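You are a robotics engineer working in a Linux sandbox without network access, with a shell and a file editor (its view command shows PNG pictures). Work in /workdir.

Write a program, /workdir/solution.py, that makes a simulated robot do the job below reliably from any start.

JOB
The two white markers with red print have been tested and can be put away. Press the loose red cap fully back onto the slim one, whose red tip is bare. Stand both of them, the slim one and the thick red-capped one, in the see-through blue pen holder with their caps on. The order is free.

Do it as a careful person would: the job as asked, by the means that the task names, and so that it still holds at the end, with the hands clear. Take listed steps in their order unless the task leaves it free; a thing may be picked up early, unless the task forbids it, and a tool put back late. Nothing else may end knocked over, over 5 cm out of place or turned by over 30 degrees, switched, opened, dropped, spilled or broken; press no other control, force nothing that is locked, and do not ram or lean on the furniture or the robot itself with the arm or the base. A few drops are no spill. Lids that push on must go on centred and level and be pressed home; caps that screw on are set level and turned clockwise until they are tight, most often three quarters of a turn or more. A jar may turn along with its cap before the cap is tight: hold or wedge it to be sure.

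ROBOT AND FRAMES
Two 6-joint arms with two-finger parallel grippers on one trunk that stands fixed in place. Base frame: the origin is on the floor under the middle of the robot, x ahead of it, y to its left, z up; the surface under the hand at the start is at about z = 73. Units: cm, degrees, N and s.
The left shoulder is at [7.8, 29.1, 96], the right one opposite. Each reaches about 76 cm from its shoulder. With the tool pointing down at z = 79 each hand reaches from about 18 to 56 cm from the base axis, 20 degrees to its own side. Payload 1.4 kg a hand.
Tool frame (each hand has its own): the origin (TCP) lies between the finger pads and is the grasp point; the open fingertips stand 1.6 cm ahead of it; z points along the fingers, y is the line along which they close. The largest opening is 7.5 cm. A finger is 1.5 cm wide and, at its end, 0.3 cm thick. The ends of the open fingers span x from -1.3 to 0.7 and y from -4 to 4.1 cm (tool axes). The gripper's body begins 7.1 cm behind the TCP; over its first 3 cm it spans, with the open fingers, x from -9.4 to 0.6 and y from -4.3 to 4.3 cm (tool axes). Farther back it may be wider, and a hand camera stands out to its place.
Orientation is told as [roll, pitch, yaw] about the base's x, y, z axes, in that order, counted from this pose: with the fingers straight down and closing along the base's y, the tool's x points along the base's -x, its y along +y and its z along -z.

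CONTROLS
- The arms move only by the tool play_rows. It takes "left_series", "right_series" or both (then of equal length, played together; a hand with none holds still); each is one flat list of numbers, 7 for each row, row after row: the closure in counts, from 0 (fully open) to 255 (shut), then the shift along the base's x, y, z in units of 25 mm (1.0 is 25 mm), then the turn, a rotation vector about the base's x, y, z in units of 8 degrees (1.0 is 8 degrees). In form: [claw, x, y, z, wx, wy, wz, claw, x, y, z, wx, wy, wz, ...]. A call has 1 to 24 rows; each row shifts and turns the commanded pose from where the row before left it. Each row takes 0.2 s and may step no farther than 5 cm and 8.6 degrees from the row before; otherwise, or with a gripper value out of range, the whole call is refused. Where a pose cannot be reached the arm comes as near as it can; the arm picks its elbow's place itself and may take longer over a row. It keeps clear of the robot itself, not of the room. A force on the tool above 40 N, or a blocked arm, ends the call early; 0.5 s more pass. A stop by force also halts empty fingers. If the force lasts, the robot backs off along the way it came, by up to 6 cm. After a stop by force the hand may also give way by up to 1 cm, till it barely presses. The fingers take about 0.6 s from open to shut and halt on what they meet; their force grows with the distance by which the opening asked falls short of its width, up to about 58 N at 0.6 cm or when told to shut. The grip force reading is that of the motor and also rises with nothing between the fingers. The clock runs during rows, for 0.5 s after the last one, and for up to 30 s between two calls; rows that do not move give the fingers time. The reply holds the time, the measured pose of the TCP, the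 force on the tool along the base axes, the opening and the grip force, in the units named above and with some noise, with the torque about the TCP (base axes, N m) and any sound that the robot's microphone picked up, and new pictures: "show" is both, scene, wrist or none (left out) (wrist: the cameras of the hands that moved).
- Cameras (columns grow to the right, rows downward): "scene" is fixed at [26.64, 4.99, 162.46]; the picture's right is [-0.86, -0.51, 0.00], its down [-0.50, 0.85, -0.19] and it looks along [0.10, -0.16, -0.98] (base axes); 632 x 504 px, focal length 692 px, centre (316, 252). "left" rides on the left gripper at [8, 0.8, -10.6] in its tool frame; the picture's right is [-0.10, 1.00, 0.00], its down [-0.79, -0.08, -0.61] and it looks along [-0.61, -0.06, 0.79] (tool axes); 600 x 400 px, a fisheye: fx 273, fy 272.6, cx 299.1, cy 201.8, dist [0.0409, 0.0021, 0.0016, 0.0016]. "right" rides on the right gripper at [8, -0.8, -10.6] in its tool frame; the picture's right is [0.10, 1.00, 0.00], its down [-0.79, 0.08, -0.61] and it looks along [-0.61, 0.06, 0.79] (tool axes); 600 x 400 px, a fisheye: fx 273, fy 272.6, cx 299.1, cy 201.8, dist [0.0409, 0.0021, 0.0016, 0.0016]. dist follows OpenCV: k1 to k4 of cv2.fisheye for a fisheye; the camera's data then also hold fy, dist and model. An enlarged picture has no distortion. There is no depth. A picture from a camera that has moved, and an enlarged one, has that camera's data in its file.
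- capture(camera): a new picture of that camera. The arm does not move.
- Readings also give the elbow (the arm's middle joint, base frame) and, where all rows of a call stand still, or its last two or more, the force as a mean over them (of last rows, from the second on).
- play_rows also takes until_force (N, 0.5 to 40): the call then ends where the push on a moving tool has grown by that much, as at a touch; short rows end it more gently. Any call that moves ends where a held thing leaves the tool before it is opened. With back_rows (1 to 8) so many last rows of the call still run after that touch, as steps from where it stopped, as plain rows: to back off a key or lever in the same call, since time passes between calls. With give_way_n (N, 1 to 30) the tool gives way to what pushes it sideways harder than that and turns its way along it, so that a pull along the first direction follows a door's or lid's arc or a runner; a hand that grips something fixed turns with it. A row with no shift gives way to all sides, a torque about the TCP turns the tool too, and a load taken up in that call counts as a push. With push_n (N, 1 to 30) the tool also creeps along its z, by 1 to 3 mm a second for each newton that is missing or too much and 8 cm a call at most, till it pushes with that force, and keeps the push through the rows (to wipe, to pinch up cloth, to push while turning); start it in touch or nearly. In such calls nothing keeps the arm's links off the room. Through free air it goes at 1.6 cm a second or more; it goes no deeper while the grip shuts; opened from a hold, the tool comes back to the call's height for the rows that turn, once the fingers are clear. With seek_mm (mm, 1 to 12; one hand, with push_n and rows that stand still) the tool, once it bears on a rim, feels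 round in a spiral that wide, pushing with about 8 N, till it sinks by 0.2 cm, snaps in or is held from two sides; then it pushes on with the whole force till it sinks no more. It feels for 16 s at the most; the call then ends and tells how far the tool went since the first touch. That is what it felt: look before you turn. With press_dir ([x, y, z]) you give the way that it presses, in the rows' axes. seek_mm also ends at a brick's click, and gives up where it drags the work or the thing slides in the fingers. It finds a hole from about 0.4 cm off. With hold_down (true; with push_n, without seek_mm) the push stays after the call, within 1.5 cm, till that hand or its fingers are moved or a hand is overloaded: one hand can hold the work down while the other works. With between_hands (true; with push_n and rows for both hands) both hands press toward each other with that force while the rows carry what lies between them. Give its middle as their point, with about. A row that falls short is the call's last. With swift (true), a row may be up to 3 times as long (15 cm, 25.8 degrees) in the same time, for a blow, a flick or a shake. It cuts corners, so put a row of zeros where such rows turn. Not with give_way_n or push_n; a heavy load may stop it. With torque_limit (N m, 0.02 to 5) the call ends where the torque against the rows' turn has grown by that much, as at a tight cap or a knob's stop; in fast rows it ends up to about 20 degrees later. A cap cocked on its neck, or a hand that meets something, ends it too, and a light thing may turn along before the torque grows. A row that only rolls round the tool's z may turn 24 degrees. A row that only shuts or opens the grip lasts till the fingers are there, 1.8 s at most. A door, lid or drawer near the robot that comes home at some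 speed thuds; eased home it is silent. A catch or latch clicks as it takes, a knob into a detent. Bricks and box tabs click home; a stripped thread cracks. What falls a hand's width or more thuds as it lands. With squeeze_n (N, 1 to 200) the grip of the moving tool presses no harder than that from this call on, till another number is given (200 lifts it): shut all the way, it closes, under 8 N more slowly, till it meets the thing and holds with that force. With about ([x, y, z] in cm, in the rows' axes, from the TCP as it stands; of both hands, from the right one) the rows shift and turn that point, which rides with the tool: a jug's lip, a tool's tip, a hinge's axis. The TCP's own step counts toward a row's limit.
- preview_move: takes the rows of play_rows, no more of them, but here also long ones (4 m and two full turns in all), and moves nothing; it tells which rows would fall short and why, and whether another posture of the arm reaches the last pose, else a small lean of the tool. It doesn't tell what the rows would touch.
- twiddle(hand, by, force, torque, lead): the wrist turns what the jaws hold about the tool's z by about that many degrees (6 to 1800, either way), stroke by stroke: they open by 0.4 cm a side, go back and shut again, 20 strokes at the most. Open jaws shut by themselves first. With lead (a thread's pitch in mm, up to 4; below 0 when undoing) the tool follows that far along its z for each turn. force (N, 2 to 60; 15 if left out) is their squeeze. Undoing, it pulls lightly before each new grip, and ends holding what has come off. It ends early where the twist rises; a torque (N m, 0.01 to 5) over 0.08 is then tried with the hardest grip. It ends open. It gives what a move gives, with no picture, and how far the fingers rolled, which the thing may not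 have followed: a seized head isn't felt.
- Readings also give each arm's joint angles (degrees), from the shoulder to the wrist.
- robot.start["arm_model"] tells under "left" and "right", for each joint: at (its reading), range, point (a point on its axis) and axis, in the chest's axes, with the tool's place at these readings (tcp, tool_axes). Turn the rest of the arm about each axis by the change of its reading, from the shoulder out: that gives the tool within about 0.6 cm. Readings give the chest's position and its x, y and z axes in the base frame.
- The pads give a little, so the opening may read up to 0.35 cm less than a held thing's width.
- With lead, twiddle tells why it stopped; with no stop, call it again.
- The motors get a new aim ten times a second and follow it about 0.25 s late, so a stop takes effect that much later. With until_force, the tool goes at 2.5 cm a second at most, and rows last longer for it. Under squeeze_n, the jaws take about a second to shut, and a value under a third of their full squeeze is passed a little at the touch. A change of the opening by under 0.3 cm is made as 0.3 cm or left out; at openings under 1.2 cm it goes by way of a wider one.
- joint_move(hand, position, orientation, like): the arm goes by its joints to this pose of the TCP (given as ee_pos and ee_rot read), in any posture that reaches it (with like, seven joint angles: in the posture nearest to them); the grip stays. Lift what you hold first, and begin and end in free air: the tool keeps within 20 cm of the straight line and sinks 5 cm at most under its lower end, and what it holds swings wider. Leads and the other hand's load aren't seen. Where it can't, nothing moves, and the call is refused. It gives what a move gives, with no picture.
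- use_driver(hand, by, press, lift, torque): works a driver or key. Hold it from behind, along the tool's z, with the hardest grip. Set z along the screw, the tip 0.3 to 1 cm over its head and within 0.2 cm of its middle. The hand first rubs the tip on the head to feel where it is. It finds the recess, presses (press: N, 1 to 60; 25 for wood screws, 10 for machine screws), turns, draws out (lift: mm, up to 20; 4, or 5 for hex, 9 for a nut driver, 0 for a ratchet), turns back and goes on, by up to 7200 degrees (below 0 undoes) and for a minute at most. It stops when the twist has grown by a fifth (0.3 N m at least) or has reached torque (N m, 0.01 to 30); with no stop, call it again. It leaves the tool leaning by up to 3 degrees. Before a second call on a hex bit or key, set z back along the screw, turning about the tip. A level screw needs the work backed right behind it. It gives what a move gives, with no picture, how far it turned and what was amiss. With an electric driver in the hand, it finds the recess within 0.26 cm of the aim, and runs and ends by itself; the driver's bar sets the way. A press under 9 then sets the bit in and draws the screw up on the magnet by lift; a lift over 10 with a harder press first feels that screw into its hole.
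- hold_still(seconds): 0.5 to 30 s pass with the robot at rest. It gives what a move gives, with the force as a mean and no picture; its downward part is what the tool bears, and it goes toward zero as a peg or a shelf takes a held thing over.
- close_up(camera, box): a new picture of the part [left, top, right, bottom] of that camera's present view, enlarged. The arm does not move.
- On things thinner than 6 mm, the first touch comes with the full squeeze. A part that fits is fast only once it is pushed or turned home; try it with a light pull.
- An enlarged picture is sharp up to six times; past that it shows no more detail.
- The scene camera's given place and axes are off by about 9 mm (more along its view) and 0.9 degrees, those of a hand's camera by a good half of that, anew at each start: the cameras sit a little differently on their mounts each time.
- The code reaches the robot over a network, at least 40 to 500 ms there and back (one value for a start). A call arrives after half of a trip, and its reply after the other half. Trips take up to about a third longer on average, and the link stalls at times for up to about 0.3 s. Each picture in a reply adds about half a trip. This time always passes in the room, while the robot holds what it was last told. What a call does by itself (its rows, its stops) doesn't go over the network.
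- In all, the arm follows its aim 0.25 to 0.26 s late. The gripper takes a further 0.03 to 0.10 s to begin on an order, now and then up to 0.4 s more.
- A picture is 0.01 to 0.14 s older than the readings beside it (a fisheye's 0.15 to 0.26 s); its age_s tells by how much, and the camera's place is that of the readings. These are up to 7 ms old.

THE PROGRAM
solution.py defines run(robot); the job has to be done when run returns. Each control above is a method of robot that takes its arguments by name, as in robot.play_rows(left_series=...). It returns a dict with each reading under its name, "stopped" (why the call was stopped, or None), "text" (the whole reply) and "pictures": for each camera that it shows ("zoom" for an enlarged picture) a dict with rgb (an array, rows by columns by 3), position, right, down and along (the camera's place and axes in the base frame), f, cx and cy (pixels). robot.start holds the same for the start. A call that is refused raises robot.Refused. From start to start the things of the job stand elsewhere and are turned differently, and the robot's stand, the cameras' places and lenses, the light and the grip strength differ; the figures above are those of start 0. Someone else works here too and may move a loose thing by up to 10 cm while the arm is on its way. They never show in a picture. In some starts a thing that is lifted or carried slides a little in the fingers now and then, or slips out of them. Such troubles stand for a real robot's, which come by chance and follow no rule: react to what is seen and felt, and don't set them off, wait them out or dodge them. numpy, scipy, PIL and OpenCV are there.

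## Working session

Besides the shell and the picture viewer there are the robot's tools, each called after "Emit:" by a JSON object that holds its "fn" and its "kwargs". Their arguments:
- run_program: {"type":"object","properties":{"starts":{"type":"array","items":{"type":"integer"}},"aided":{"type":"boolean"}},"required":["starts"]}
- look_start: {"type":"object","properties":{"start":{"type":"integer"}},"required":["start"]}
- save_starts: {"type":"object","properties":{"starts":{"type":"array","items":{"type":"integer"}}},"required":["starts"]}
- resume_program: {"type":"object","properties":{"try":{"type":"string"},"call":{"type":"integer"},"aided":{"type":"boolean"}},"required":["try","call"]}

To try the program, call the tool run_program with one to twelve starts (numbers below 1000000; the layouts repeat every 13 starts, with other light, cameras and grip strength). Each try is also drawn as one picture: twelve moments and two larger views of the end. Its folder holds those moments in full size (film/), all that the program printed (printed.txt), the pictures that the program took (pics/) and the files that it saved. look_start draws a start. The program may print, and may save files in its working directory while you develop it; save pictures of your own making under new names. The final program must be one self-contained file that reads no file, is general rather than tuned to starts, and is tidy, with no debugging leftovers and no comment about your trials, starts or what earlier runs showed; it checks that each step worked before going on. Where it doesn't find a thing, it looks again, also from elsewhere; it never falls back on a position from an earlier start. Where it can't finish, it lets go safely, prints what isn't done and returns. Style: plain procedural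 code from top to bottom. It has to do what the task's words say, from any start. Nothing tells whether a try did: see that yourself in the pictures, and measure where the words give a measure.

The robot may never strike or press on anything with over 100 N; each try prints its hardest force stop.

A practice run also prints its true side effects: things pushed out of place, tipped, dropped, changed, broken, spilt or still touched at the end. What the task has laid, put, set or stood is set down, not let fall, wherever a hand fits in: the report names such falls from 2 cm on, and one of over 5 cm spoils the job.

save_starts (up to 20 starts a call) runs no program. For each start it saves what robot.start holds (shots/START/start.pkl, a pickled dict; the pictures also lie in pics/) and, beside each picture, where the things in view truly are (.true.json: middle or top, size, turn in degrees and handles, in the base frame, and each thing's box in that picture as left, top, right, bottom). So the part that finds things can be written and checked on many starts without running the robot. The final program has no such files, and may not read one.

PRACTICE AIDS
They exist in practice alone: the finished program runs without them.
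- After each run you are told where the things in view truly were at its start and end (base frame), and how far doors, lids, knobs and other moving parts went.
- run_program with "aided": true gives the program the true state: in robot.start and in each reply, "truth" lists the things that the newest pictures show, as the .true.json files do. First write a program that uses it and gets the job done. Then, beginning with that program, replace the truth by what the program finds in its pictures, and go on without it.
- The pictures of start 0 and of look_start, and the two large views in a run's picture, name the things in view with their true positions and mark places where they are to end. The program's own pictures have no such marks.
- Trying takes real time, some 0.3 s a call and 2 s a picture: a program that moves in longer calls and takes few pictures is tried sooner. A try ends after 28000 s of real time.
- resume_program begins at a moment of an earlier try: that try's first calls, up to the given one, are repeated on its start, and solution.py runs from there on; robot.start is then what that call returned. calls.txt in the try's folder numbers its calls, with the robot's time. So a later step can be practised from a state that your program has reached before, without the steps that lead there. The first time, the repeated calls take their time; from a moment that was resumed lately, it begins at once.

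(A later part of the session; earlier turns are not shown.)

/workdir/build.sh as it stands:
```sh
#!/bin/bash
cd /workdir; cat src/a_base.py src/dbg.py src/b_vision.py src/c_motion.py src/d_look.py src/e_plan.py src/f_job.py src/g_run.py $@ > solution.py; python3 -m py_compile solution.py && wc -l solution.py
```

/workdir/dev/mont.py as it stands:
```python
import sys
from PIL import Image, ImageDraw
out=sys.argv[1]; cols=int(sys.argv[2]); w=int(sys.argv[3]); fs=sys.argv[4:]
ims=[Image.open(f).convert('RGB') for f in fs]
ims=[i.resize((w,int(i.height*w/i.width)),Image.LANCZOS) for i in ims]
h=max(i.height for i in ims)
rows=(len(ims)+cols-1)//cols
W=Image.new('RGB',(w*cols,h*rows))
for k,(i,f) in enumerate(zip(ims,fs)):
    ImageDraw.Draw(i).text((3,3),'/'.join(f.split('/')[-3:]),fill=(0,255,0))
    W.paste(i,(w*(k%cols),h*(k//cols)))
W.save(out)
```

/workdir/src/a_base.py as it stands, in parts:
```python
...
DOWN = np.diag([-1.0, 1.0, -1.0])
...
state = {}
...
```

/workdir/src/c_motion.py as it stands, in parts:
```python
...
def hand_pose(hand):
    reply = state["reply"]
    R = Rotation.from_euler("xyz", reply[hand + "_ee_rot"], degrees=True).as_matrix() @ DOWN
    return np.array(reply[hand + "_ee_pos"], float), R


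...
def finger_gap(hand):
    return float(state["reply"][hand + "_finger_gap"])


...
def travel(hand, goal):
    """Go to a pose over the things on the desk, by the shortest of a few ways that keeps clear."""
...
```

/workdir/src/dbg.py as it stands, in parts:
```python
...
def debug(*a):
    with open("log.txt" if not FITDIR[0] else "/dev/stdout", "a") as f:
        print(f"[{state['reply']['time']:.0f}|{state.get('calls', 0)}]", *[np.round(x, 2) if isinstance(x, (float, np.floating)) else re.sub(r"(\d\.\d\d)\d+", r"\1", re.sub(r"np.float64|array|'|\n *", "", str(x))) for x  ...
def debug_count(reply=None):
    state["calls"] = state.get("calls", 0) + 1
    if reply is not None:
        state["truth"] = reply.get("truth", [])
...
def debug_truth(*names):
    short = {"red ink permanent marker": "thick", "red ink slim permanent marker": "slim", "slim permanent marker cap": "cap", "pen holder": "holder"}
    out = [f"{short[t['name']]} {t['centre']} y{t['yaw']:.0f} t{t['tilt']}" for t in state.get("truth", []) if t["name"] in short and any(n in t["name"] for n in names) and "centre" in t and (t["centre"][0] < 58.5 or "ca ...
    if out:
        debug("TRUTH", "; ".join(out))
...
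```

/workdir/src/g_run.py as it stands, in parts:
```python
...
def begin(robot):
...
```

Emit:
{"fn": "run_program", "kwargs": {"starts": [403,400,404], "aided": true}}

```text
start 403: the program ran to its end; ended at 28 s after 41 calls; force stops 0; side effects: marker red/cap is still touched; picture: runs/025_start403/film.png
truly, at the start (base frame, cm): red ink permanent marker middle [44.8, 0.4, 73.8], turned 179.0 degrees; pen holder top [55.2, -6.3, 73.4], turned -153.0 degrees; red ink slim permanent marker middle [45.0, -16.6, 73.6], turned 180.0 degrees; slim permanent marker cap middle [34.9, -8.0, 75.1], turned 180.0 degrees; refillable permanent marker cap middle [46.8, 11.4, 73.8], turned 117.0 degrees; permanent marker cap middle [44.7, -4.7, 73.8], turned 179.0 degrees; fineliner cap middle [50.1, 2.7, 73.6], turned 56.0 degrees; pen holder middle [55.2, -6.3, 78.4], turned -153.0 degrees; black ink refillable permanent marker middle [51.4, 13.7, 73.8], turned 117.0 degrees; rubber stamp middle [49.0, 27.0, 76.9], turned -160.0 degrees; fineliner middle [54.5, -0.2, 73.5], turned 56.0 degrees; curled top note middle [63.7, -27.2, 75.9], its own corners [[68.0, -26.7, 79.0], [59.6, -28.8, 79.0], [59.8, -29.6, 73.6], [68.2, -27.5, 73.6]], 36% lying open; click pen middle [63.0, -26.2, 74.0], turned 104.0 degrees; sticky note pad middle [63.2, -25.2, 73.3], turned -166.0 degrees
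truly, at the end (base frame, cm): red ink permanent marker middle [44.7, 0.4, 75.6], turned -180.0 degrees; pen holder top [55.2, -6.3, 73.4], turned -153.0 degrees; red ink slim permanent marker middle [45.0, -16.6, 73.6], turned 180.0 degrees; permanent marker cap middle [44.7, -4.7, 75.5], turned -180.0 degrees; refillable permanent marker cap middle [46.8, 11.4, 73.8], turned 117.0 degrees; slim permanent marker cap middle [34.9, -8.0, 75.1], turned 180.0 degrees; fineliner cap middle [50.1, 2.7, 73.6], turned 56.0 degrees; pen holder middle [55.2, -6.3, 78.4], turned -153.0 degrees; fineliner middle [54.5, -0.2, 73.5], turned 56.0 degrees; black ink refillable permanent marker middle [51.4, 13.7, 73.8], turned 117.0 degrees; slim permanent marker cap middle [65.9, -0.7, 73.7], turned 28.0 degrees; black ink slim permanent marker middle [68.3, -5.2, 73.7], turned 28.0 degrees; slim whiteboard marker cap middle [69.3, 3.5, 73.7], turned 20.0 degrees; black ink slim whiteboard marker middle [71.0, -1.3, 73.7], turned 20.0 degrees; sticky note pad middle [63.2, -25.2, 73.3], turned -166.0 degrees; click pen middle [63.0, -26.2, 74.0], turned 104.0 degrees

start 400: the program ran to its end; ended at 42 s after 41 calls; force stops 0; side effects: marker red/cap is still touched; picture: runs/025_start400/film.png
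truly, at the start (base frame, cm): red ink permanent marker middle [44.8, 0.4, 73.8], turned 179.0 degrees; pen holder top [54.2, -9.3, 73.4], turned -69.0 degrees; red ink slim permanent marker middle [49.0, -17.3, 73.6], turned 172.0 degrees; marker refill pot middle [50.0, 56.0, 76.5], turned -120.0 degrees; ink pad middle [50.0, 41.0, 73.8], turned 180.0 degrees; rubber stamp middle [49.0, 27.0, 76.9], turned -160.0 degrees; slim permanent marker cap middle [34.9, -8.0, 75.1], turned 180.0 degrees; mesh pen pot middle [50.5, 69.0, 77.9], turned 180.0 degrees; fineliner cap middle [44.8, -13.4, 73.6], turned -39.0 degrees; permanent marker cap middle [44.7, -4.7, 73.8], turned 179.0 degrees; pen holder middle [54.2, -9.3, 78.4], turned -69.0 degrees; fineliner middle [48.1, -9.4, 73.5], turned -39.0 degrees; block of packing slips middle [64.0, 32.5, 73.5], turned -172.0 degrees; paper tray middle [71.5, 57.5, 76.2], turned 180.0 degrees; curled top note middle [63.7, -27.2, 75.9], its own corners [[68.0, -26.7, 79.0], [59.6, -28.8, 79.0], [59.8, -29.6, 73.6], [68.2, -27.5, 73.6]], 36% lying open; black ink refillable permanent marker middle [51.4, 13.7, 73.8], turned 117.0 degrees
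truly, at the end (base frame, cm): red ink permanent marker middle [44.2, 0.3, 75.6], turned 179.0 degrees; pen holder top [54.2, -9.3, 73.4], turned -69.0 degrees; red ink slim permanent marker middle [49.0, -17.3, 73.6], turned 172.0 degrees; permanent marker cap middle [44.0, -4.8, 75.5], turned 179.0 degrees; fineliner middle [48.1, -9.4, 73.5], turned -39.0 degrees; fineliner cap middle [44.8, -13.4, 73.6], turned -39.0 degrees; slim permanent marker cap middle [34.9, -8.0, 75.1], turned 180.0 degrees; pen holder middle [54.2, -9.3, 78.4], turned -69.0 degrees; refillable permanent marker cap middle [46.8, 11.4, 73.8], turned 117.0 degrees; black ink refillable permanent marker middle [51.4, 13.7, 73.8], turned 117.0 degrees; slim permanent marker cap middle [65.9, -0.7, 73.7], turned 28.0 degrees; black ink slim permanent marker middle [68.3, -5.2, 73.7], turned 28.0 degrees; slim whiteboard marker cap middle [69.3, 3.5, 73.7], turned 20.0 degrees; black ink slim whiteboard marker middle [71.0, -1.3, 73.7], turned 20.0 degrees; sticky note pad middle [63.2, -25.2, 73.3], turned -166.0 degrees; click pen middle [63.0, -26.2, 74.0], turned 104.0 degrees

start 404: the program ran to its end; ended at 33 s after 47 calls; force stops 0; side effects: marker red/cap is still touched; picture: runs/025_start404/film.png
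truly, at the start (base frame, cm): red ink permanent marker middle [49.8, 10.4, 73.8], turned 179.0 degrees; red ink slim permanent marker middle [50.0, -6.6, 73.6], turned 180.0 degrees; slim permanent marker cap middle [39.9, 2.0, 75.1], turned 180.0 degrees; refillable permanent marker cap middle [51.8, 21.4, 73.8], turned 117.0 degrees; permanent marker cap middle [49.7, 5.3, 73.8], turned 179.0 degrees; pen holder middle [58.8, -1.6, 78.4], turned 71.0 degrees; black ink refillable permanent marker middle [56.4, 23.7, 73.8], turned 117.0 degrees; fineliner middle [63.6, -5.5, 73.5], turned -79.0 degrees; rubber stamp middle [54.0, 37.0, 76.9], turned -160.0 degrees; curled top note middle [68.7, -17.2, 75.9], its own corners [[73.0, -16.7, 79.0], [64.7, -18.8, 79.0], [64.8, -19.6, 73.6], [73.2, -17.5, 73.6]], 36% lying open; sticky note pad middle [68.2, -15.2, 73.3], turned -166.0 degrees; click pen middle [68.0, -16.2, 74.0], turned 104.0 degrees; fineliner cap middle [68.7, -4.5, 73.6], turned -79.0 degrees; slim permanent marker cap middle [70.9, 9.3, 73.7], turned 28.0 degrees; slim whiteboard marker cap middle [74.3, 13.5, 73.7], turned 20.0 degrees
truly, at the end (base frame, cm): red ink permanent marker middle [49.6, 10.8, 75.4], turned 179.0 degrees; pen holder top [58.8, -1.6, 73.4], turned 71.0 degrees; red ink slim permanent marker middle [50.0, -6.6, 73.6], turned 180.0 degrees; permanent marker cap middle [49.6, 5.6, 75.2], turned 179.0 degrees; slim permanent marker cap middle [39.9, 2.0, 75.1], turned 180.0 degrees; pen holder middle [58.8, -1.6, 78.4], turned 71.0 degrees; refillable permanent marker cap middle [51.8, 21.4, 73.8], turned 117.0 degrees; fineliner middle [63.6, -5.5, 73.5], turned -79.0 degrees; black ink refillable permanent marker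 middle [56.4, 23.7, 73.8], turned 117.0 degrees; fineliner cap middle [68.7, -4.5, 73.6], turned -79.0 degrees; slim permanent marker cap middle [70.9, 9.3, 73.7], turned 28.0 degrees; black ink slim permanent marker middle [73.3, 4.8, 73.7], turned 28.0 degrees; slim whiteboard marker cap middle [74.3, 13.5, 73.7], turned 20.0 degrees; black ink slim whiteboard marker middle [76.0, 8.7, 73.7], turned 20.0 degrees; sticky note pad middle [68.2, -15.2, 73.3], turned -166.0 degrees; click pen middle [68.0, -16.2, 74.0], turned 104.0 degrees
```

```bash
cd /workdir && for s in 403 400 404; do grep "in tool\|touch\|TRUTH thick" runs/025_start$s/log.txt | sed 's/  */ /g' | cut -c1-170; done; python3 dev/mont.py /tmp/m.png 3 520 $(for s in 403 400 404; do for t in 0touch 1shut 5lift; do echo runs/025_start$s/x_$t.jpg; done; done)
```

```text
[4|7] TRUTH thick [44.8, 0.4, 73.8] y179 t90; slim [45.0, -16.6, 73.6] y180 t90; cap [34.9, -8.0, 75.1] y180 t0; holder [55.2, -6.3, 78.4] y-153 t0
[20|18] touch 0.35
[20|20] 0touch [44.47 -4.67 75.23] gap 4.01 F [-1.6, -0.8, 6.6] in tool [-0.61 -0.24 1.18] [-0.92 -0. -0.4 ] 0.82
[20|20] TRUTH thick [44.8, 0.4, 73.8] y179 t90
[22|23] 1shut [44.33 -4.69 75.07] gap 1.69 F [-2.8, -1.7, 4.4] in tool [-0.64 0.05 1.25] [-0.91 0.01 -0.42] 0.75
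[22|23] TRUTH thick [44.8, 0.4, 73.8] y-180 t90
[24|26] 2lift [44.24 -4.64 75.31] gap 1.69 F [6.8, 1.4, -4.8] in tool [-0.69 0.08 1.15] [-0.9 0.01 -0.44] 0.76
[24|26] TRUTH thick [44.7, 0.4, 73.9] y-180 t90
[25|29] 3lift [44.37 -4.64 75.84] gap 1.69 F [2.9, 0.2, -2.8] in tool [-0.65 0.03 1.17] [-0.9 0.01 -0.44] 0.76
[25|29] TRUTH thick [44.8, 0.4, 74.5] y-180 t90
[26|32] 4lift [44.42 -4.61 76.54] gap 1.69 F [3.6, 0.6, -3.1] in tool [-0.69 0.05 1.22] [-0.9 0.01 -0.44] 0.75
[26|32] TRUTH thick [44.9, 0.5, 75.2] y-180 t90
[28|35] 5lift [44.32 -4.72 76.95] gap 1.69 F [2.1, 0.9, -2.1] in tool [-0.57 -0.04 1.13] [-0.92 0.01 -0.4 ] 0.76
[28|35] TRUTH thick [44.7, 0.4, 75.6] y-180 t90
[4|7] TRUTH thick [44.8, 0.4, 73.8] y179 t90; slim [49.0, -17.3, 73.6] y172 t90; cap [34.9, -8.0, 75.1] y180 t0; holder [54.2, -9.3, 78.4] y-69 t0
[26|18] touch 0.44
[26|20] 0touch [44.82 -4.99 74.65] gap 3.99 F [-0.8, -1.6, 6.2] in tool [-0.62 -0.09 1.27] [-0.92 0. -0.4 ] 0.78
[26|20] TRUTH thick [44.8, 0.4, 73.8] y179 t90
[29|23] 1shut [44.33 -5.08 74.42] gap 1.71 F [-2.3, -1.8, 5.5] in tool [-0.61 0.15 1.24] [-0.9 -0.01 -0.45] 0.73
[29|23] TRUTH thick [44.4, 0.5, 73.9] y179 t90
[32|26] 2lift [43.98 -5.08 74.59] gap 1.71 F [1.1, -1.3, -2.5] in tool [-0.66 0.18 1.18] [-0.9 -0.01 -0.45] 0.74
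[32|26] TRUTH thick [44.1, 0.3, 74.0] y179 t90
[34|29] 3lift [44.09 -5.08 75.16] gap 1.71 F [2.0, 1.1, -2.6] in tool [-0.63 0.15 1.23] [-0.9 -0.01 -0.44] 0.73
[34|29] TRUTH thick [44.2, 0.3, 74.6] y179 t90
[37|32] 4lift [44.1 -5.1 75.61] gap 1.71 F [3.7, 1.2, -2.1] in tool [-0.64 0.15 1.18] [-0.89 -0.01 -0.45] 0.73
[37|32] TRUTH thick [44.2, 0.3, 75.0] y179 t90
[40|35] 5lift [44.07 -5.08 76.17] gap 1.71 F [3.3, 0.4, -3.0] in tool [-0.65 0.13 1.26] [-0.89 -0.01 -0.45] 0.74
[40|35] TRUTH thick [44.2, 0.3, 75.6] y179 t90
[4|10] TRUTH thick [49.8, 10.4, 73.8] y179 t90; slim [50.0, -6.6, 73.6] y180 t90; cap [39.9, 2.0, 75.1] y180 t0
[24|24] touch 0.65
[24|26] 0touch [ 25.19 -29.71 94.71] gap 7.5 F [2.1, 1.7, 0.7] in tool [-0.63 0.47 1.03] [-0.96 -0.03 -0.28] 0.06
[24|26] TRUTH thick [49.8, 10.4, 73.8] y179 t90
[26|29] 1shut [ 25.18 -29.71 94.71] gap 7.5 F [1.9, 1.4, 0.6] in tool [-0.63 0.46 1.03] [-0.96 -0.03 -0.27] 0.06
[26|29] TRUTH thick [49.9, 10.4, 73.9] y-180 t90
[28|32] 2lift [ 25.17 -29.71 94.7 ] gap 7.5 F [1.7, 0.9, 1.6] in tool [-0.69 0.48 1.16] [-0.96 -0.03 -0.28] 0.06
[28|32] TRUTH thick [49.8, 10.6, 74.3] y180 t91
[29|35] 3lift [ 25.17 -29.71 94.7 ] gap 7.5 F [2.0, 1.9, 0.6] in tool [-0.68 0.49 1.25] [-0.96 -0.03 -0.28] 0.06
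[29|35] TRUTH thick [49.7, 10.7, 74.5] y180 t91
[31|38] 4lift [ 25.17 -29.72 94.71] gap 7.5 F [1.9, 1.1, 1.2] in tool [-0.65 0.46 1.09] [-0.96 -0.04 -0.28] 0.06
[31|38] TRUTH thick [49.8, 10.6, 75.0] y180 t91
[32|41] 5lift [ 25.17 -29.72 94.7 ] gap 7.5 F [1.5, 1.5, 0.9] in tool [-0.6 0.47 1. ] [-0.96 -0.03 -0.27] 0.06
[32|41] TRUTH thick [49.6, 10.8, 75.3] y179 t91
```

View /tmp/m.png

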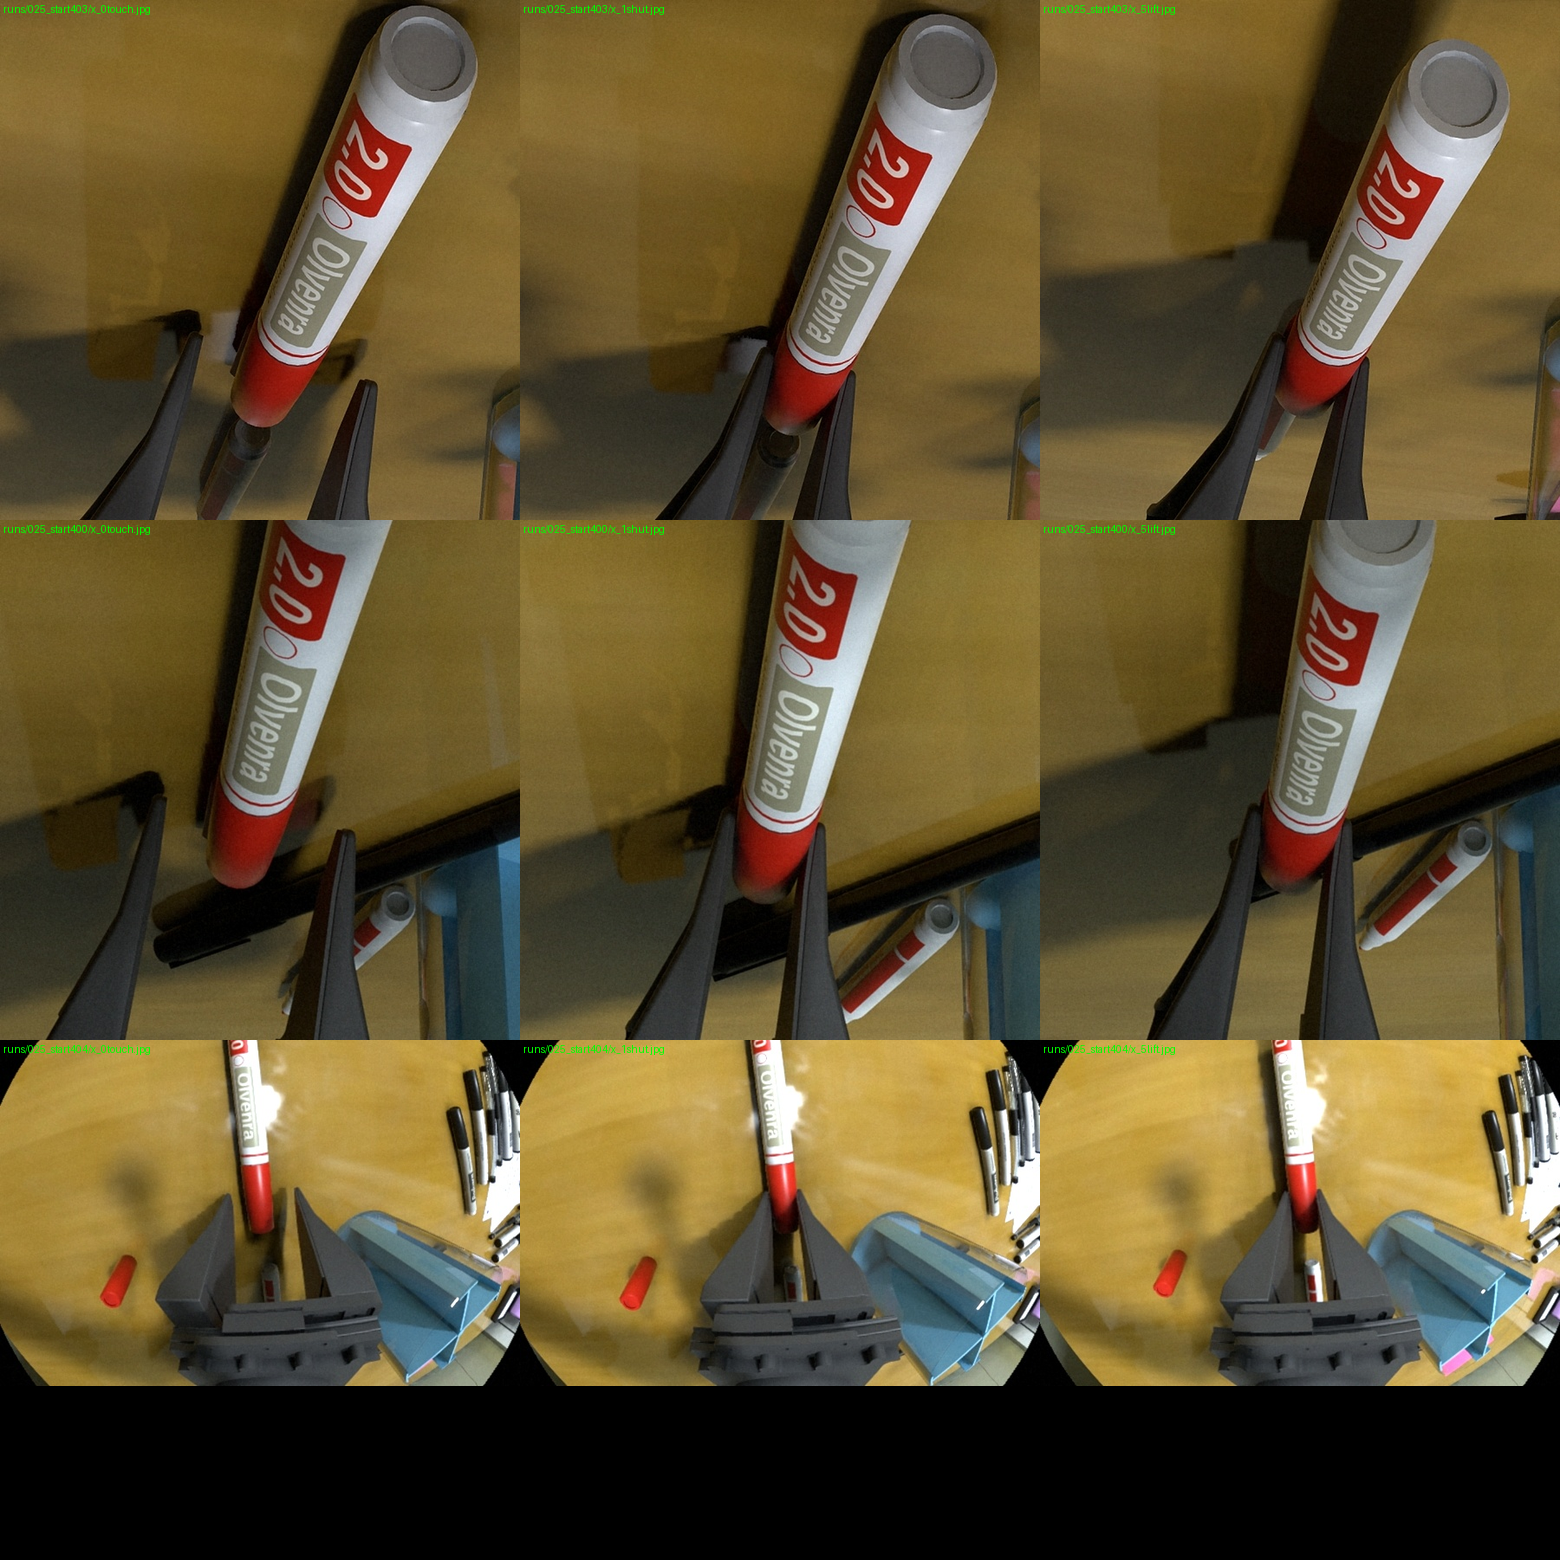

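```bash
cd /workdir && cat > dev/x4.py <<'E'


def rows(hand, R, **o):
    r = state["reply"] = state["robot"].play_rows(**{hand + "_series": [float(v) for row in R for v in row]}, **o)
    return r
def report(tag, hand, aim):
    p, R = hand_pose(hand)
    debug(tag, "at", p, "aim-at", aim - p, "rot", state["reply"][hand + "_ee_rot"], [l for l in state["reply"]["text"].split("\n") if "stop" in l or "reach" in l])
def cycle(hand, aim):
    """up, down, in, out: the mean of the rest places shows where the aim is"""
    for tag, d in [("up", (0, 0, 3)), ("back", (0, 0, -3)), ("down", (0, 0, -2)), ("back", (0, 0, 2))]:
        rows(hand, [[0, *(np.array(d) / 5), 0, 0, 0]] * 2); aim = aim + d
        report("   " + tag, hand, aim)
    return aim
def run(robot):
    begin(robot)
    hand = "right"
    r = robot.preview_move(right_series=[0, 0, 0, 0, 0, 0, 0]); debug({k: v for k, v in r.items()})
    r = robot.preview_move(right_series=[0, 0, 0, 30, 0, 0, 0]); debug({k: v for k, v in r.items()})
    state["free"] = None
    travel(hand, (np.array([33., -22, 81]), DOWN)); aim = state["aim"][hand][0]
    report("free", hand, aim); aim = cycle(hand, aim)
    # blocked or force stop on the desk
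    rows(hand, [[0, 0, 0, -0.4, 0, 0, 0]] * 14); aim = hand_pose(hand)[0]; report("pressed", hand, aim)
    rows(hand, [[0, 0, 0, 0, 0, 0, 0]] * 2); report("rest", hand, aim)
    rows(hand, [[0, 0, 0, 0.8, 0, 0, 0]] * 3); aim = aim + [0, 0, 6]; report("lifted", hand, aim); aim = cycle(hand, aim)
    rows(hand, [[0, 0, 0, -0.4, 0, 0, 0]] * 14, until_force=12); aim = hand_pose(hand)[0]; report("touched", hand, aim)
    rows(hand, [[0, 0, 0, 0.8, 0, 0, 0]] * 3); aim = aim + [0, 0, 6]; report("lifted", hand, aim); aim = cycle(hand, aim)
    # out of reach upward
    a0 = aim
    rows(hand, [[0, 0, 0, 1.6, 0, 0, 0]] * 14); aim = hand_pose(hand)[0]; report("far up", hand, aim)
    d = a0 - aim
    rows(hand, [[0, *(d / 2.5 / 12), 0, 0, 0]] * 12); aim = aim + d; report("returned", hand, aim); aim = cycle(hand, aim)
E
./build.sh dev/x4.py
```

```text
1681 solution.py
```

Emit:
{"fn": "run_program", "kwargs": {"starts": [403], "aided": true}}

```text
start 403: the program ran to its end; ended at 33 s after 26 calls; force stops 1, the hardest at 46 N; side effects: none; picture: runs/026_start403/film.png
truly, at the start (base frame, cm): red ink permanent marker middle [44.8, 0.4, 73.8], turned 179.0 degrees; pen holder top [55.2, -6.3, 73.4], turned -153.0 degrees; red ink slim permanent marker middle [45.0, -16.6, 73.6], turned 180.0 degrees; slim permanent marker cap middle [34.9, -8.0, 75.1], turned 180.0 degrees; refillable permanent marker cap middle [46.8, 11.4, 73.8], turned 117.0 degrees; permanent marker cap middle [44.7, -4.7, 73.8], turned 179.0 degrees; fineliner cap middle [50.1, 2.7, 73.6], turned 56.0 degrees; pen holder middle [55.2, -6.3, 78.4], turned -153.0 degrees; black ink refillable permanent marker middle [51.4, 13.7, 73.8], turned 117.0 degrees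; rubber stamp middle [49.0, 27.0, 76.9], turned -160.0 degrees; fineliner middle [54.5, -0.2, 73.5], turned 56.0 degrees; curled top note middle [63.7, -27.2, 75.9], its own corners [[68.0, -26.7, 79.0], [59.6, -28.8, 79.0], [59.8, -29.6, 73.6], [68.2, -27.5, 73.6]], 36% lying open; click pen middle [63.0, -26.2, 74.0], turned 104.0 degrees; sticky note pad middle [63.2, -25.2, 73.3], turned -166.0 degrees
truly, at the end (base frame, cm): red ink permanent marker middle [44.8, 0.4, 73.8], turned 179.0 degrees; pen holder top [55.2, -6.3, 73.4], turned -153.0 degrees; red ink slim permanent marker middle [45.0, -16.6, 73.6], turned 180.0 degrees; slim permanent marker cap middle [34.9, -8.0, 75.1], turned 180.0 degrees; permanent marker cap middle [44.7, -4.7, 73.8], turned 179.0 degrees; pen holder middle [55.2, -6.3, 78.4], turned -153.0 degrees; refillable permanent marker cap middle [46.8, 11.4, 73.8], turned 117.0 degrees; fineliner cap middle [50.1, 2.7, 73.6], turned 56.0 degrees; sticky note pad middle [63.2, -25.2, 73.3], turned -166.0 degrees; curled top note middle [63.7, -27.2, 75.9], its own corners [[68.0, -26.7, 79.0], [59.6, -28.8, 79.0], [59.8, -29.6, 73.6], [68.2, -27.5, 73.6]], 36% lying open; click pen middle [63.0, -26.2, 74.0], turned 104.0 degrees; fineliner middle [54.5, -0.2, 73.5], turned 56.0 degrees; black ink refillable permanent marker middle [51.4, 13.7, 73.8], turned 117.0 degrees; rubber stamp middle [49.0, 27.0, 76.9], turned -160.0 degrees; black ink slim permanent marker middle [68.3, -5.2, 73.7], turned 28.0 degrees; slim permanent marker cap middle [65.9, -0.7, 73.7], turned 28.0 degrees
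```

```bash
cd /workdir && sed 's/  */ /g' runs/026_start403/log.txt | cut -c1-420
```

```text
[0|0] mount [-0.17 -0.12 0.89] 0.51
[0|0] mount [-0.08 -0.05 -0.38] 0.46
[0|0] {stopped: None, text: every row is in reach, every row is in reach: , truth: [{name: red ink permanent marker, centre: [44.8, 0.4, 73.8], size: [1.7, 1.7, 12.9], yaw: 179.0, tilt: 90, foot_top_z: [72.7, 75.0]}, {name: pen holder, top: [55.2, -6.3, 73.4], size: [5.7, 5.7], yaw: -153.0}, {name: red ink slim permanent marker, centre: [45.0, -16.6, 73.6], size: [1.3, 1.3, 12.7], yaw: 180.0, tilt: 90, foot_top_z: [7
[0|0] {stopped: None, text: right hand would fall short: row 1 (row 1: joint 4 at its end (1 is at the shoulder); short by 69.6 cm and 0.0 degrees; no clear posture reaches the last pose from here), right hand would fall short: row 1 (row 1: joint 4 at its end (1 is at the shoulder); short by 69.6 cm and 0.0 degrees; no clear posture reaches the last pose from here), truth: [{name: red ink permanent marker, centre: [
[0|0] travel right [ 33. -22. 81.] rows 6 spare 0.3
[2|1] KEYS [stopped, text, time, left_ee_pos, left_ee_rot, left_ft_force, left_torque, left_finger_gap, left_grip_force, left_joint angles, left_elbow, right_ee_pos, right_ee_rot, right_ft_force, right_torque, right_finger_gap, right_grip_force, right_joint angles, right_elbow, "right joints allow a turn about the tools z of", chest position, chest axes, truth, pictures]
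[2|1] free at [ 33.25 -21.77 81.38] aim-at [-0.25 -0.23 -0.38] rot [0.4, -0.5, -0.2] []
[3|1] up at [ 32.62 -21.95 83.58] aim-at [ 0.38 -0.05 0.42] rot [0.1, 0.8, -0.2] []
[4|1] back at [ 33.15 -21.82 81.36] aim-at [-0.15 -0.18 -0.36] rot [0.4, -0.4, -0.2] []
[5|1] down at [ 33.12 -21.82 79.39] aim-at [-0.12 -0.18 -0.39] rot [0.4, -0.4, -0.2] []
[6|1] back at [ 32.53 -21.97 80.6 ] aim-at [ 0.47 -0.03 0.4 ] rot [0.0, 1.0, -0.2] []
[9|1] pressed at [ 32.01 -22.03 74.51] aim-at [0. 0. 0.] rot [-0.5, 4.9, -0.2] [stops so far: 1, the hardest at 46 N, stopped in row 14 (right hand): the force on the tool passed its limit at 46 N (the readings are from after the stop); the commanded pose is now the measured one]
[10|1] rest at [ 32.05 -22.02 74.51] aim-at [-0.04 -0.01 0. ] rot [-0.5, 4.8, -0.2] [stops so far: 1, the hardest at 46 N]
[12|1] lifted at [ 32.76 -21.87 79.38] aim-at [-0.75 -0.16 1.13] rot [-0.1, 3.0, -0.1] [stops so far: 1, the hardest at 46 N]
[13|1] up at [ 32.66 -21.88 82.54] aim-at [-0.65 -0.15 0.97] rot [-0.1, 3.1, -0.1] [stops so far: 1, the hardest at 46 N]
[14|1] back at [ 33.33 -21.73 80.2 ] aim-at [-1.32 -0.3 0.31] rot [0.2, 1.8, -0.1] [stops so far: 1, the hardest at 46 N]
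[15|1] down at [ 33.43 -21.69 78.18] aim-at [-1.42 -0.34 0.33] rot [0.3, 1.7, -0.1] [stops so far: 1, the hardest at 46 N]
[16|1] back at [ 32.86 -21.85 79.46] aim-at [-0.85 -0.18 1.05] rot [-0.1, 3.2, -0.1] [stops so far: 1, the hardest at 46 N]
[19|1] touched at [ 33.41 -21.64 74.56] aim-at [0. 0. 0.] rot [0.2, 2.0, -0.1] [stops so far: 1, the hardest at 46 N, "stopped in row 8 (right hand): the force on the tool changed by as much as was asked; the commanded pose now lies on the rows line, as far along as the tool got"]
[20|1] lifted at [ 33.17 -21.7 79.95] aim-at [0.24 0.06 0.61] rot [0.0, 2.5, 0.0] [stops so far: 1, the hardest at 46 N]
[22|1] up at [ 33.04 -21.7 83.05] aim-at [0.37 0.06 0.51] rot [0.0, 2.6, 0.0] [stops so far: 1, the hardest at 46 N]
[22|1] back at [ 33.65 -21.64 80.92] aim-at [-0.24 0. -0.36] rot [0.4, 1.2, -0.1] [stops so far: 1, the hardest at 46 N]
[24|1] down at [ 33.65 -21.61 78.87] aim-at [-0.24 -0.03 -0.31] rot [0.4, 1.3, -0.1] [stops so far: 1, the hardest at 46 N]
[24|1] back at [ 33.03 -21.74 80.08] aim-at [0.38 0.1 0.48] rot [0.0, 2.7, -0.1] [stops so far: 1, the hardest at 46 N]
[26|1] far up at [ 33.21 -21.71 101.85] aim-at [0. 0. 0.] rot [0.2, 2.0, 0.0] [right hand out of reach, approached as far as the arm can: row 6 (row 6: joint 4 at its end (1 is at the shoulder); short by 2.2 cm and 0.0 degrees), stops so far: 1, the hardest at 46 N]
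[29|1] returned at [ 34.01 -21.62 81.32] aim-at [-0.6 -0.02 -0.76] rot [0.5, 0.9, -0.2] [stops so far: 1, the hardest at 46 N]
[30|1] up at [ 33.39 -21.77 83.56] aim-at [0.02 0.13 0. ] rot [0.1, 2.3, -0.2] [stops so far: 1, the hardest at 46 N]
[31|1] back at [ 33.8 -21.58 81.26] aim-at [-0.39 -0.06 -0.7 ] rot [0.4, 1.0, 0.0] [stops so far: 1, the hardest at 46 N]
[32|1] down at [ 33.89 -21.61 79.4 ] aim-at [-0.48 -0.03 -0.84] rot [0.4, 1.0, -0.1] [stops so far: 1, the hardest at 46 N]
[33|1] back at [ 33.24 -21.65 80.55] aim-at [0.17 0.01 0.01] rot [0.1, 2.5, 0.0] [stops so far: 1, the hardest at 46 N]
```

```bash
cd /workdir && for s in 403 408 411 407; do grep -A9 -m1 "take cap" runs/024_start$s/log.txt | sed 's/  */ /g' | cut -c1-190; done; for s in 403 408; do ls runs/024_start$s | grep "cap.jpg" | head -14 | tr '\n' ' '; echo; done
```

```text
[102|91] take cap ((0.00), left, {name: cap, foot: ([0.75, 0. , 3.6 ]), axis: ([-0.37, 0. , -0.93]), score: 1.0}, ([0.87, 0.5 , 0. ]))
[102|91] travel left [36.11 -7.86 83.61] rows 16 spare 0.5
[108|93] pick cap mid [ 34.71 -10.67 75.13] axis [0.01 0.04 1. ] score 0.89 at [36.11 -7.6 83.96]
[110|94] steer l by [-1.72 -2.44 -4.39] off [-0.02 0.36 0.16] 0.5 lag [-0.4 -0.15 -0.91] w [0.5 1.9 0. 0.4 0.5 0.9] Fz 2.2
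[110|95] pick cap mid [ 34.67 -10.45 75.38] axis [0.03 0.02 1. ] score 0.84 at [34.37 -9.68 79.73]
[112|96] steer l by [ 0.02 -0.19 -1.39] off [-0.18 0.4 -0.53] 1.0 lag [ 0.04 -0.14 -0.42] w [0.3 1.5 0.5 0.3 0.2 0.8] Fz 0.2
[112|97] steer l by [ 0.18 -0.4 0.53] off [-0.15 0.08 -0.13] 0.5 lag [ 0.34 -0.67 0.93] w [0.2 1.6 0.5 0.1 0.2 0.6] Fz -1.5
[114|98] steer l by [ 0.15 -0.08 -1.37] off [ 0.14 -0.14 0.12] 0.2 lag [-0.15 0.17 -0.72] w [0.1 1.3 1.3 0.6 0. 0.5] Fz 2.0
[115|99] steer l by [-0.14 0.14 -0.12] off [-0.11 -0.01 -0.17] 0.2 lag [ 0.17 -0.21 0.55] w [0. 1.4 0.9 0.2 0. 0.4] Fz -2.8
[116|100] steer l by [0.11 0.01 0.17] off [ 0.13 -0.14 0.12] 0.4 lag [ 0.31 -0.5 0.87] w [0. 1.4 0.7 0.3 0. 0.2] Fz -1.8
[67|57] take cap ((0.00), left, {name: cap, foot: ([0.75, 0. , 3.6 ]), axis: ([-0.37, 0. , -0.93]), score: 1.0}, ([0.64, 0.77, 0. ]))
[67|57] travel left [40.18 -7.83 83.61] rows 15 spare 0.5
[72|59] pick cap mid [40.31 -8.3 75.05] axis [-0.01 0.01 1. ] score 0.93 at [39.98 -7.49 83.89]
[74|60] steer l by [-0.18 -0.38 -4.39] off [ 0.06 -0.01 0.13] 0.5 lag [-0.2 0.09 -0.86] w [0.4 0.7 1.8 1.7 0.2 0. ] Fz 2.5
[74|61] pick cap mid [40.25 -8.43 75.11] axis [-0.01 0.01 1. ] score 0.90 at [39.86 -7.88 79.63]
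[76|62] steer l by [-0.12 -0.12 -1.57] off [-0.08 0.02 -0.12] 0.3 lag [-0.14 0.1 -0.73] w [0.3 1. 1. 0.9 0. 0.1] Fz 2.5
[77|63] steer l by [ 0.08 -0.02 -1.38] off [ 0.39 -0.19 0.2 ] 0.4 lag [ 0.04 0.03 -0.47] w [0.1 0.6 0. 1.3 0.1 0.1] Fz 0.9
[78|64] steer l by [-0.39 0.19 -0.2 ] off [ 0.22 -0.22 0.04] 0.6 lag [-0.13 0.02 0.01] w [0.1 0.8 0.3 0.8 0.1 0.1] Fz -0.6
[79|65] steer l by [-0.22 0.22 -0.04] off [-0.3 0.49 -0.4 ] 1.3 lag [-0.06 -0.21 0.35] w [0.2 1. 0. 0.1 0.2 0.1] Fz 0.4
[83|67] gap 1.26
[69|54] take cap ((0.00), left, {name: cap, foot: ([0.75, 0. , 3.6 ]), axis: ([-0.37, 0. , -0.93]), score: 1.0}, ([0.94, 0.34, 0. ]))
[69|54] travel left [34.19 -8.03 83.61] rows 16 spare 0.5
[75|56] pick cap mid [34.63 -9.34 75.13] axis [0.03 0.03 1. ] score 0.90 at [34.18 -7.84 83.77]
[77|57] steer l by [ 0.27 -0.85 -4.18] off [ 0.02 0.29 -0.1 ] 0.7 lag [-0.1 0.16 -0.5 ] w [0.3 0.9 1. 1.4 0.7 0.1] Fz 1.8
[77|58] pick cap mid [34.76 -9.17 75.25] axis [0.04 0.01 1. ] score 0.82 at [34.47 -8.4 79.49]
[79|59] steer l by [ 0.12 -0.14 -1.27] off [ 0.18 -0.13 0.26] 0.6 lag [ 0.11 -0.2 -0.29] w [0.1 1.1 0.9 1.2 0.4 0. ] Fz 1.8
[80|60] steer l by [-0.18 0.13 -0.26] off [-0.14 0.18 -0.04] 0.6 lag [-0.43 0.5 -0.78] w [0.2 1.1 1. 0.6 0.6 0.2] Fz 1.5
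[82|61] steer l by [ 0.14 -0.18 -1.46] off [-0.11 0.13 -0.05] 0.4 lag [-0.18 0.19 -0.7 ] w [0.1 1.1 1. 1. 0.4 0.1] Fz 2.2
[86|63] gap 1.39
[87|64] steer l by [0. 0. 4.5] off [-0.15 0.06 -0.33] 0.7 lag [ 0.31 -0.3 0.91] w [0. 1.7 0.6 0.4 0.4 0.2] Fz -3.2
[80|54] take cap ((0.00), left, {name: cap, foot: ([0.75, 0. , 3.6 ]), axis: ([-0.37, 0. , -0.93]), score: 1.0}, ([0.64, 0.77, 0. ]))
[80|54] travel left [39.16 -8.44 83.61] rows 15 spare 0.5
[87|56] pick cap mid [40.04 -9.7 75.19] axis [0.02 0.04 1. ] score 0.94 at [39.24 -8.56 84.18]
[90|57] steer l by [ 0.33 -0.66 -4.54] off [-0.28 0.46 -0.16] 0.6 lag [ 0. 0.29 -0.82] w [0.5 1.7 0. 0.2 0.9 0.4] Fz 1.9
[90|58] pick cap mid [40.18 -9.45 75.4 ] axis [0.03 0.03 1. ] score 0.91 at [39.29 -8.76 79.48]
[92|59] steer l by [ 0.44 -0.22 -1.11] off [-0.3 0.43 -0.66] 0.7 lag [ 0.25 -0.04 -0.19] w [0.4 1.7 1.5 0. 0.9 0.4] Fz 1.6
[93|60] steer l by [ 0.3 -0.43 0.66] off [-0.01 -0.23 0.02] 0.5 lag [-0.01 -0.05 -0.21] w [0.3 1.5 0.9 0. 0.6 0.2] Fz 0.6
[95|61] steer l by [ 0.01 0.23 -1.52] off [0.01 0.34 0.24] 0.2 lag [-0.05 0.29 -0.89] w [0.1 2.2 0. 0. 0.6 0.3] Fz 2.1
[96|62] steer l by [-0.01 -0.34 -0.24] off [-0.25 0.41 -0.64] 1.0 lag [ 0.15 -0.15 -0.26] w [0.1 1.8 0.6 0. 0.6 0.2] Fz 0.4
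[97|63] steer l by [ 0.25 -0.41 0.64] off [ 0.17 -0.27 0.36] 0.8 lag [ 0.26 -0.43 0.97] w [0.1 1.5 0.5 0. 0.5 0.2] Fz -2.8
fit_004_cap.jpg fit_010_cap.jpg fit_016_cap.jpg fit_022_cap.jpg fit_028_cap.jpg fit_034_cap.jpg fit_040_cap.jpg fit_041_cap.jpg fit_042_cap.jpg fit_046_cap.jpg fit_047_cap.jpg fit_048_cap.jpg fit_052_cap.jpg fit_053_cap.jpg 
fit_004_cap.jpg fit_021_cap.jpg fit_022_cap.jpg fit_023_cap.jpg fit_024_cap.jpg fit_029_cap.jpg fit_032_cap.jpg fit_034_cap.jpg fit_036_cap.jpg fit_038_cap.jpg fit_040_cap.jpg fit_042_cap.jpg fit_044_cap.jpg fit_046_cap.jpg 
```

```bash
cd /workdir && d=runs/024_start403; ls $d/film; python3 dev/mont.py /tmp/m.png 3 560 $d/fit_041_cap.jpg $d/fit_042_cap.jpg $d/film/*0121* 2>/dev/null || python3 dev/mont.py /tmp/m.png 3 560 $d/fit_041_cap.jpg $d/fit_042_cap.jpg $(ls $d/film/* | sed -n 5p); grep -A14 -m1 "take cap" runs/024_start403/log.txt | tail -5 | cut -c1-200; sed -n 98,105p $d/calls.txt
```

```text
00_0s.png
01_31s.png
02_60s.png
03_88s.png
04_121s.png
05_165s.png
06_218s.png
07_298s.png
08_372s.png
09_401s.png
10_434s.png
11_467s.png
[120|102]    gap 0.0
[123|104]       steer l by [0. 0. 5.] off [0.15 0.02 0.02] 0.1 lag [ 0.11 -0.44  0.86] w [0.  1.5 0.6 0.4 0.  0. ] Fz -2.9
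[123|104] FAILED cap_marker ()
[123|104] travel left [25. 30. 95.] rows 18 spare 0.3
[127|107]    holder {top: ([61.27, -1.83, 85.08]), spin: (244.27), score: 0.97, axis: ([-0.,  0.,  1.])}
98 113.7 s play_rows
99 114.7 s play_rows
100 115.7 s play_rows
101 118.8 s play_rows
102 119.8 s play_rows
103 121.0 s play_rows
104 122.6 s play_rows
105 126.8 s play_rows
```

View /tmp/m.png

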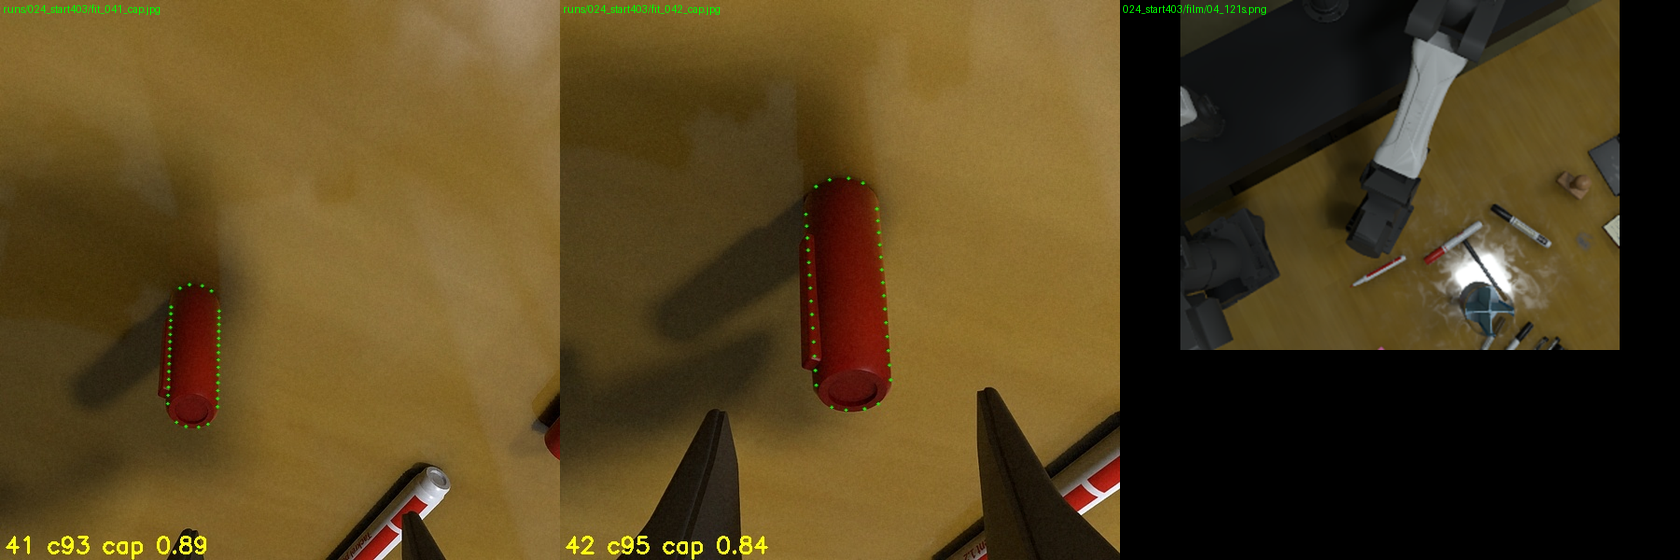

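```bash
cd /workdir && cat > dev/x5.py <<'E'


def run(robot):
    state.update(robot=robot, reply=robot.start)
    def shot(tag):
        for cam, box in (("left", [200, 80, 400, 280]),):
            r = robot.close_up(camera=cam, box=box)
            cv2.imwrite(f"x_{tag}_{cam}.jpg", np.clip(r["pictures"]["zoom"]["rgb"][:, :, ::-1] * 1.6, 0, 255).astype(np.uint8))
            debug_count(r); debug_truth("slim permanent marker cap")
    shot("0")
    for i, gap in enumerate((3.2, 2.6, 2.0, 1.5, 0)):
        state["reply"] = robot.play_rows(left_series=[255 * (1 - gap / 7.5), 0, 0, 0, 0, 0, 0] * 2, squeeze_n=20)
        debug(gap, finger_gap("left"))
        shot(str(i + 1))
E
./build.sh dev/x5.py
```

```text
1662 solution.py
```

Emit:
{"fn": "resume_program", "kwargs": {"try": "024_start403", "call": 100, "aided": true}}

```text
start 403: the program ran to its end; ended at 124 s after 11 calls; force stops 0; side effects: pen holder was pushed out of place; fineliner was pushed out of place; picture: runs/027_start403/film.png
truly, at the start (base frame, cm): red ink permanent marker middle [44.8, 0.4, 73.8], turned 179.0 degrees; pen holder top [55.2, -6.3, 73.4], turned -153.0 degrees; red ink slim permanent marker middle [45.0, -16.6, 73.6], turned 180.0 degrees; slim permanent marker cap middle [34.9, -8.0, 75.1], turned 180.0 degrees; refillable permanent marker cap middle [46.8, 11.4, 73.8], turned 117.0 degrees; permanent marker cap middle [44.7, -4.7, 73.8], turned 179.0 degrees; fineliner cap middle [50.1, 2.7, 73.6], turned 56.0 degrees; pen holder middle [55.2, -6.3, 78.4], turned -153.0 degrees; black ink refillable permanent marker middle [51.4, 13.7, 73.8], turned 117.0 degrees; rubber stamp middle [49.0, 27.0, 76.9], turned -160.0 degrees; fineliner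 middle [54.5, -0.2, 73.5], turned 56.0 degrees; curled top note middle [63.7, -27.2, 75.9], its own corners [[68.0, -26.7, 79.0], [59.6, -28.8, 79.0], [59.8, -29.6, 73.6], [68.2, -27.5, 73.6]], 36% lying open; click pen middle [63.0, -26.2, 74.0], turned 104.0 degrees; sticky note pad middle [63.2, -25.2, 73.3], turned -166.0 degrees
truly, at the end (base frame, cm): red ink permanent marker middle [47.2, 0.2, 73.8], turned 6.0 degrees; pen holder top [60.1, -1.4, 73.4], turned -156.0 degrees; red ink slim permanent marker middle [45.0, -16.6, 73.6], turned 180.0 degrees; permanent marker cap middle [47.8, -5.0, 73.8], turned 6.0 degrees; slim permanent marker cap middle [22.9, -13.1, 73.6], turned 35.0 degrees; fineliner cap middle [50.5, 2.2, 73.5], turned 96.0 degrees; refillable permanent marker cap middle [46.8, 11.4, 73.8], turned 117.0 degrees; fineliner middle [55.7, 2.7, 73.5], turned 96.0 degrees; pen holder middle [60.1, -1.4, 78.4], turned -156.0 degrees; black ink refillable permanent marker middle [51.4, 13.7, 73.8], turned 117.0 degrees; slim permanent marker cap middle [65.9, -0.7, 73.7], turned 28.0 degrees; sticky note pad middle [63.2, -25.2, 73.3], turned -166.0 degrees; click pen middle [63.0, -26.2, 74.0], turned 104.0 degrees; curled top note middle [63.7, -27.2, 75.9], its own corners [[68.0, -26.7, 79.0], [59.6, -28.8, 79.0], [59.8, -29.6, 73.6], [68.2, -27.5, 73.6]], 36% lying open; black ink slim permanent marker middle [68.3, -5.2, 73.7], turned 28.0 degrees; slim whiteboard marker cap middle [69.3, 3.5, 73.7], turned 20.0 degrees
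```

```bash
cd /workdir && d=runs/027_start403; cat $d/log.txt | cut -c1-150; python3 dev/mont.py /tmp/m.png 3 480 $d/x_[0-5]_left.jpg
```

```text
[116|1] TRUTH cap [34.9, -8.0, 75.1] y180 t0
[118|1] 3.2 3.1
[118|2] TRUTH cap [34.9, -8.0, 75.1] y180 t0
[119|2] 2.6 2.51
[119|3] TRUTH cap [34.9, -8.0, 75.1] y180 t0
[121|3] 2.0 1.9
[121|4] TRUTH cap [34.9, -8.0, 75.1] y180 t0
[122|4] 1.5 1.6
[122|5] TRUTH cap [34.9, -8.0, 75.1] y180 t0
[124|5] 0 0.0
[124|6] TRUTH cap [22.8, -13.1, 73.6] y35 t90
```

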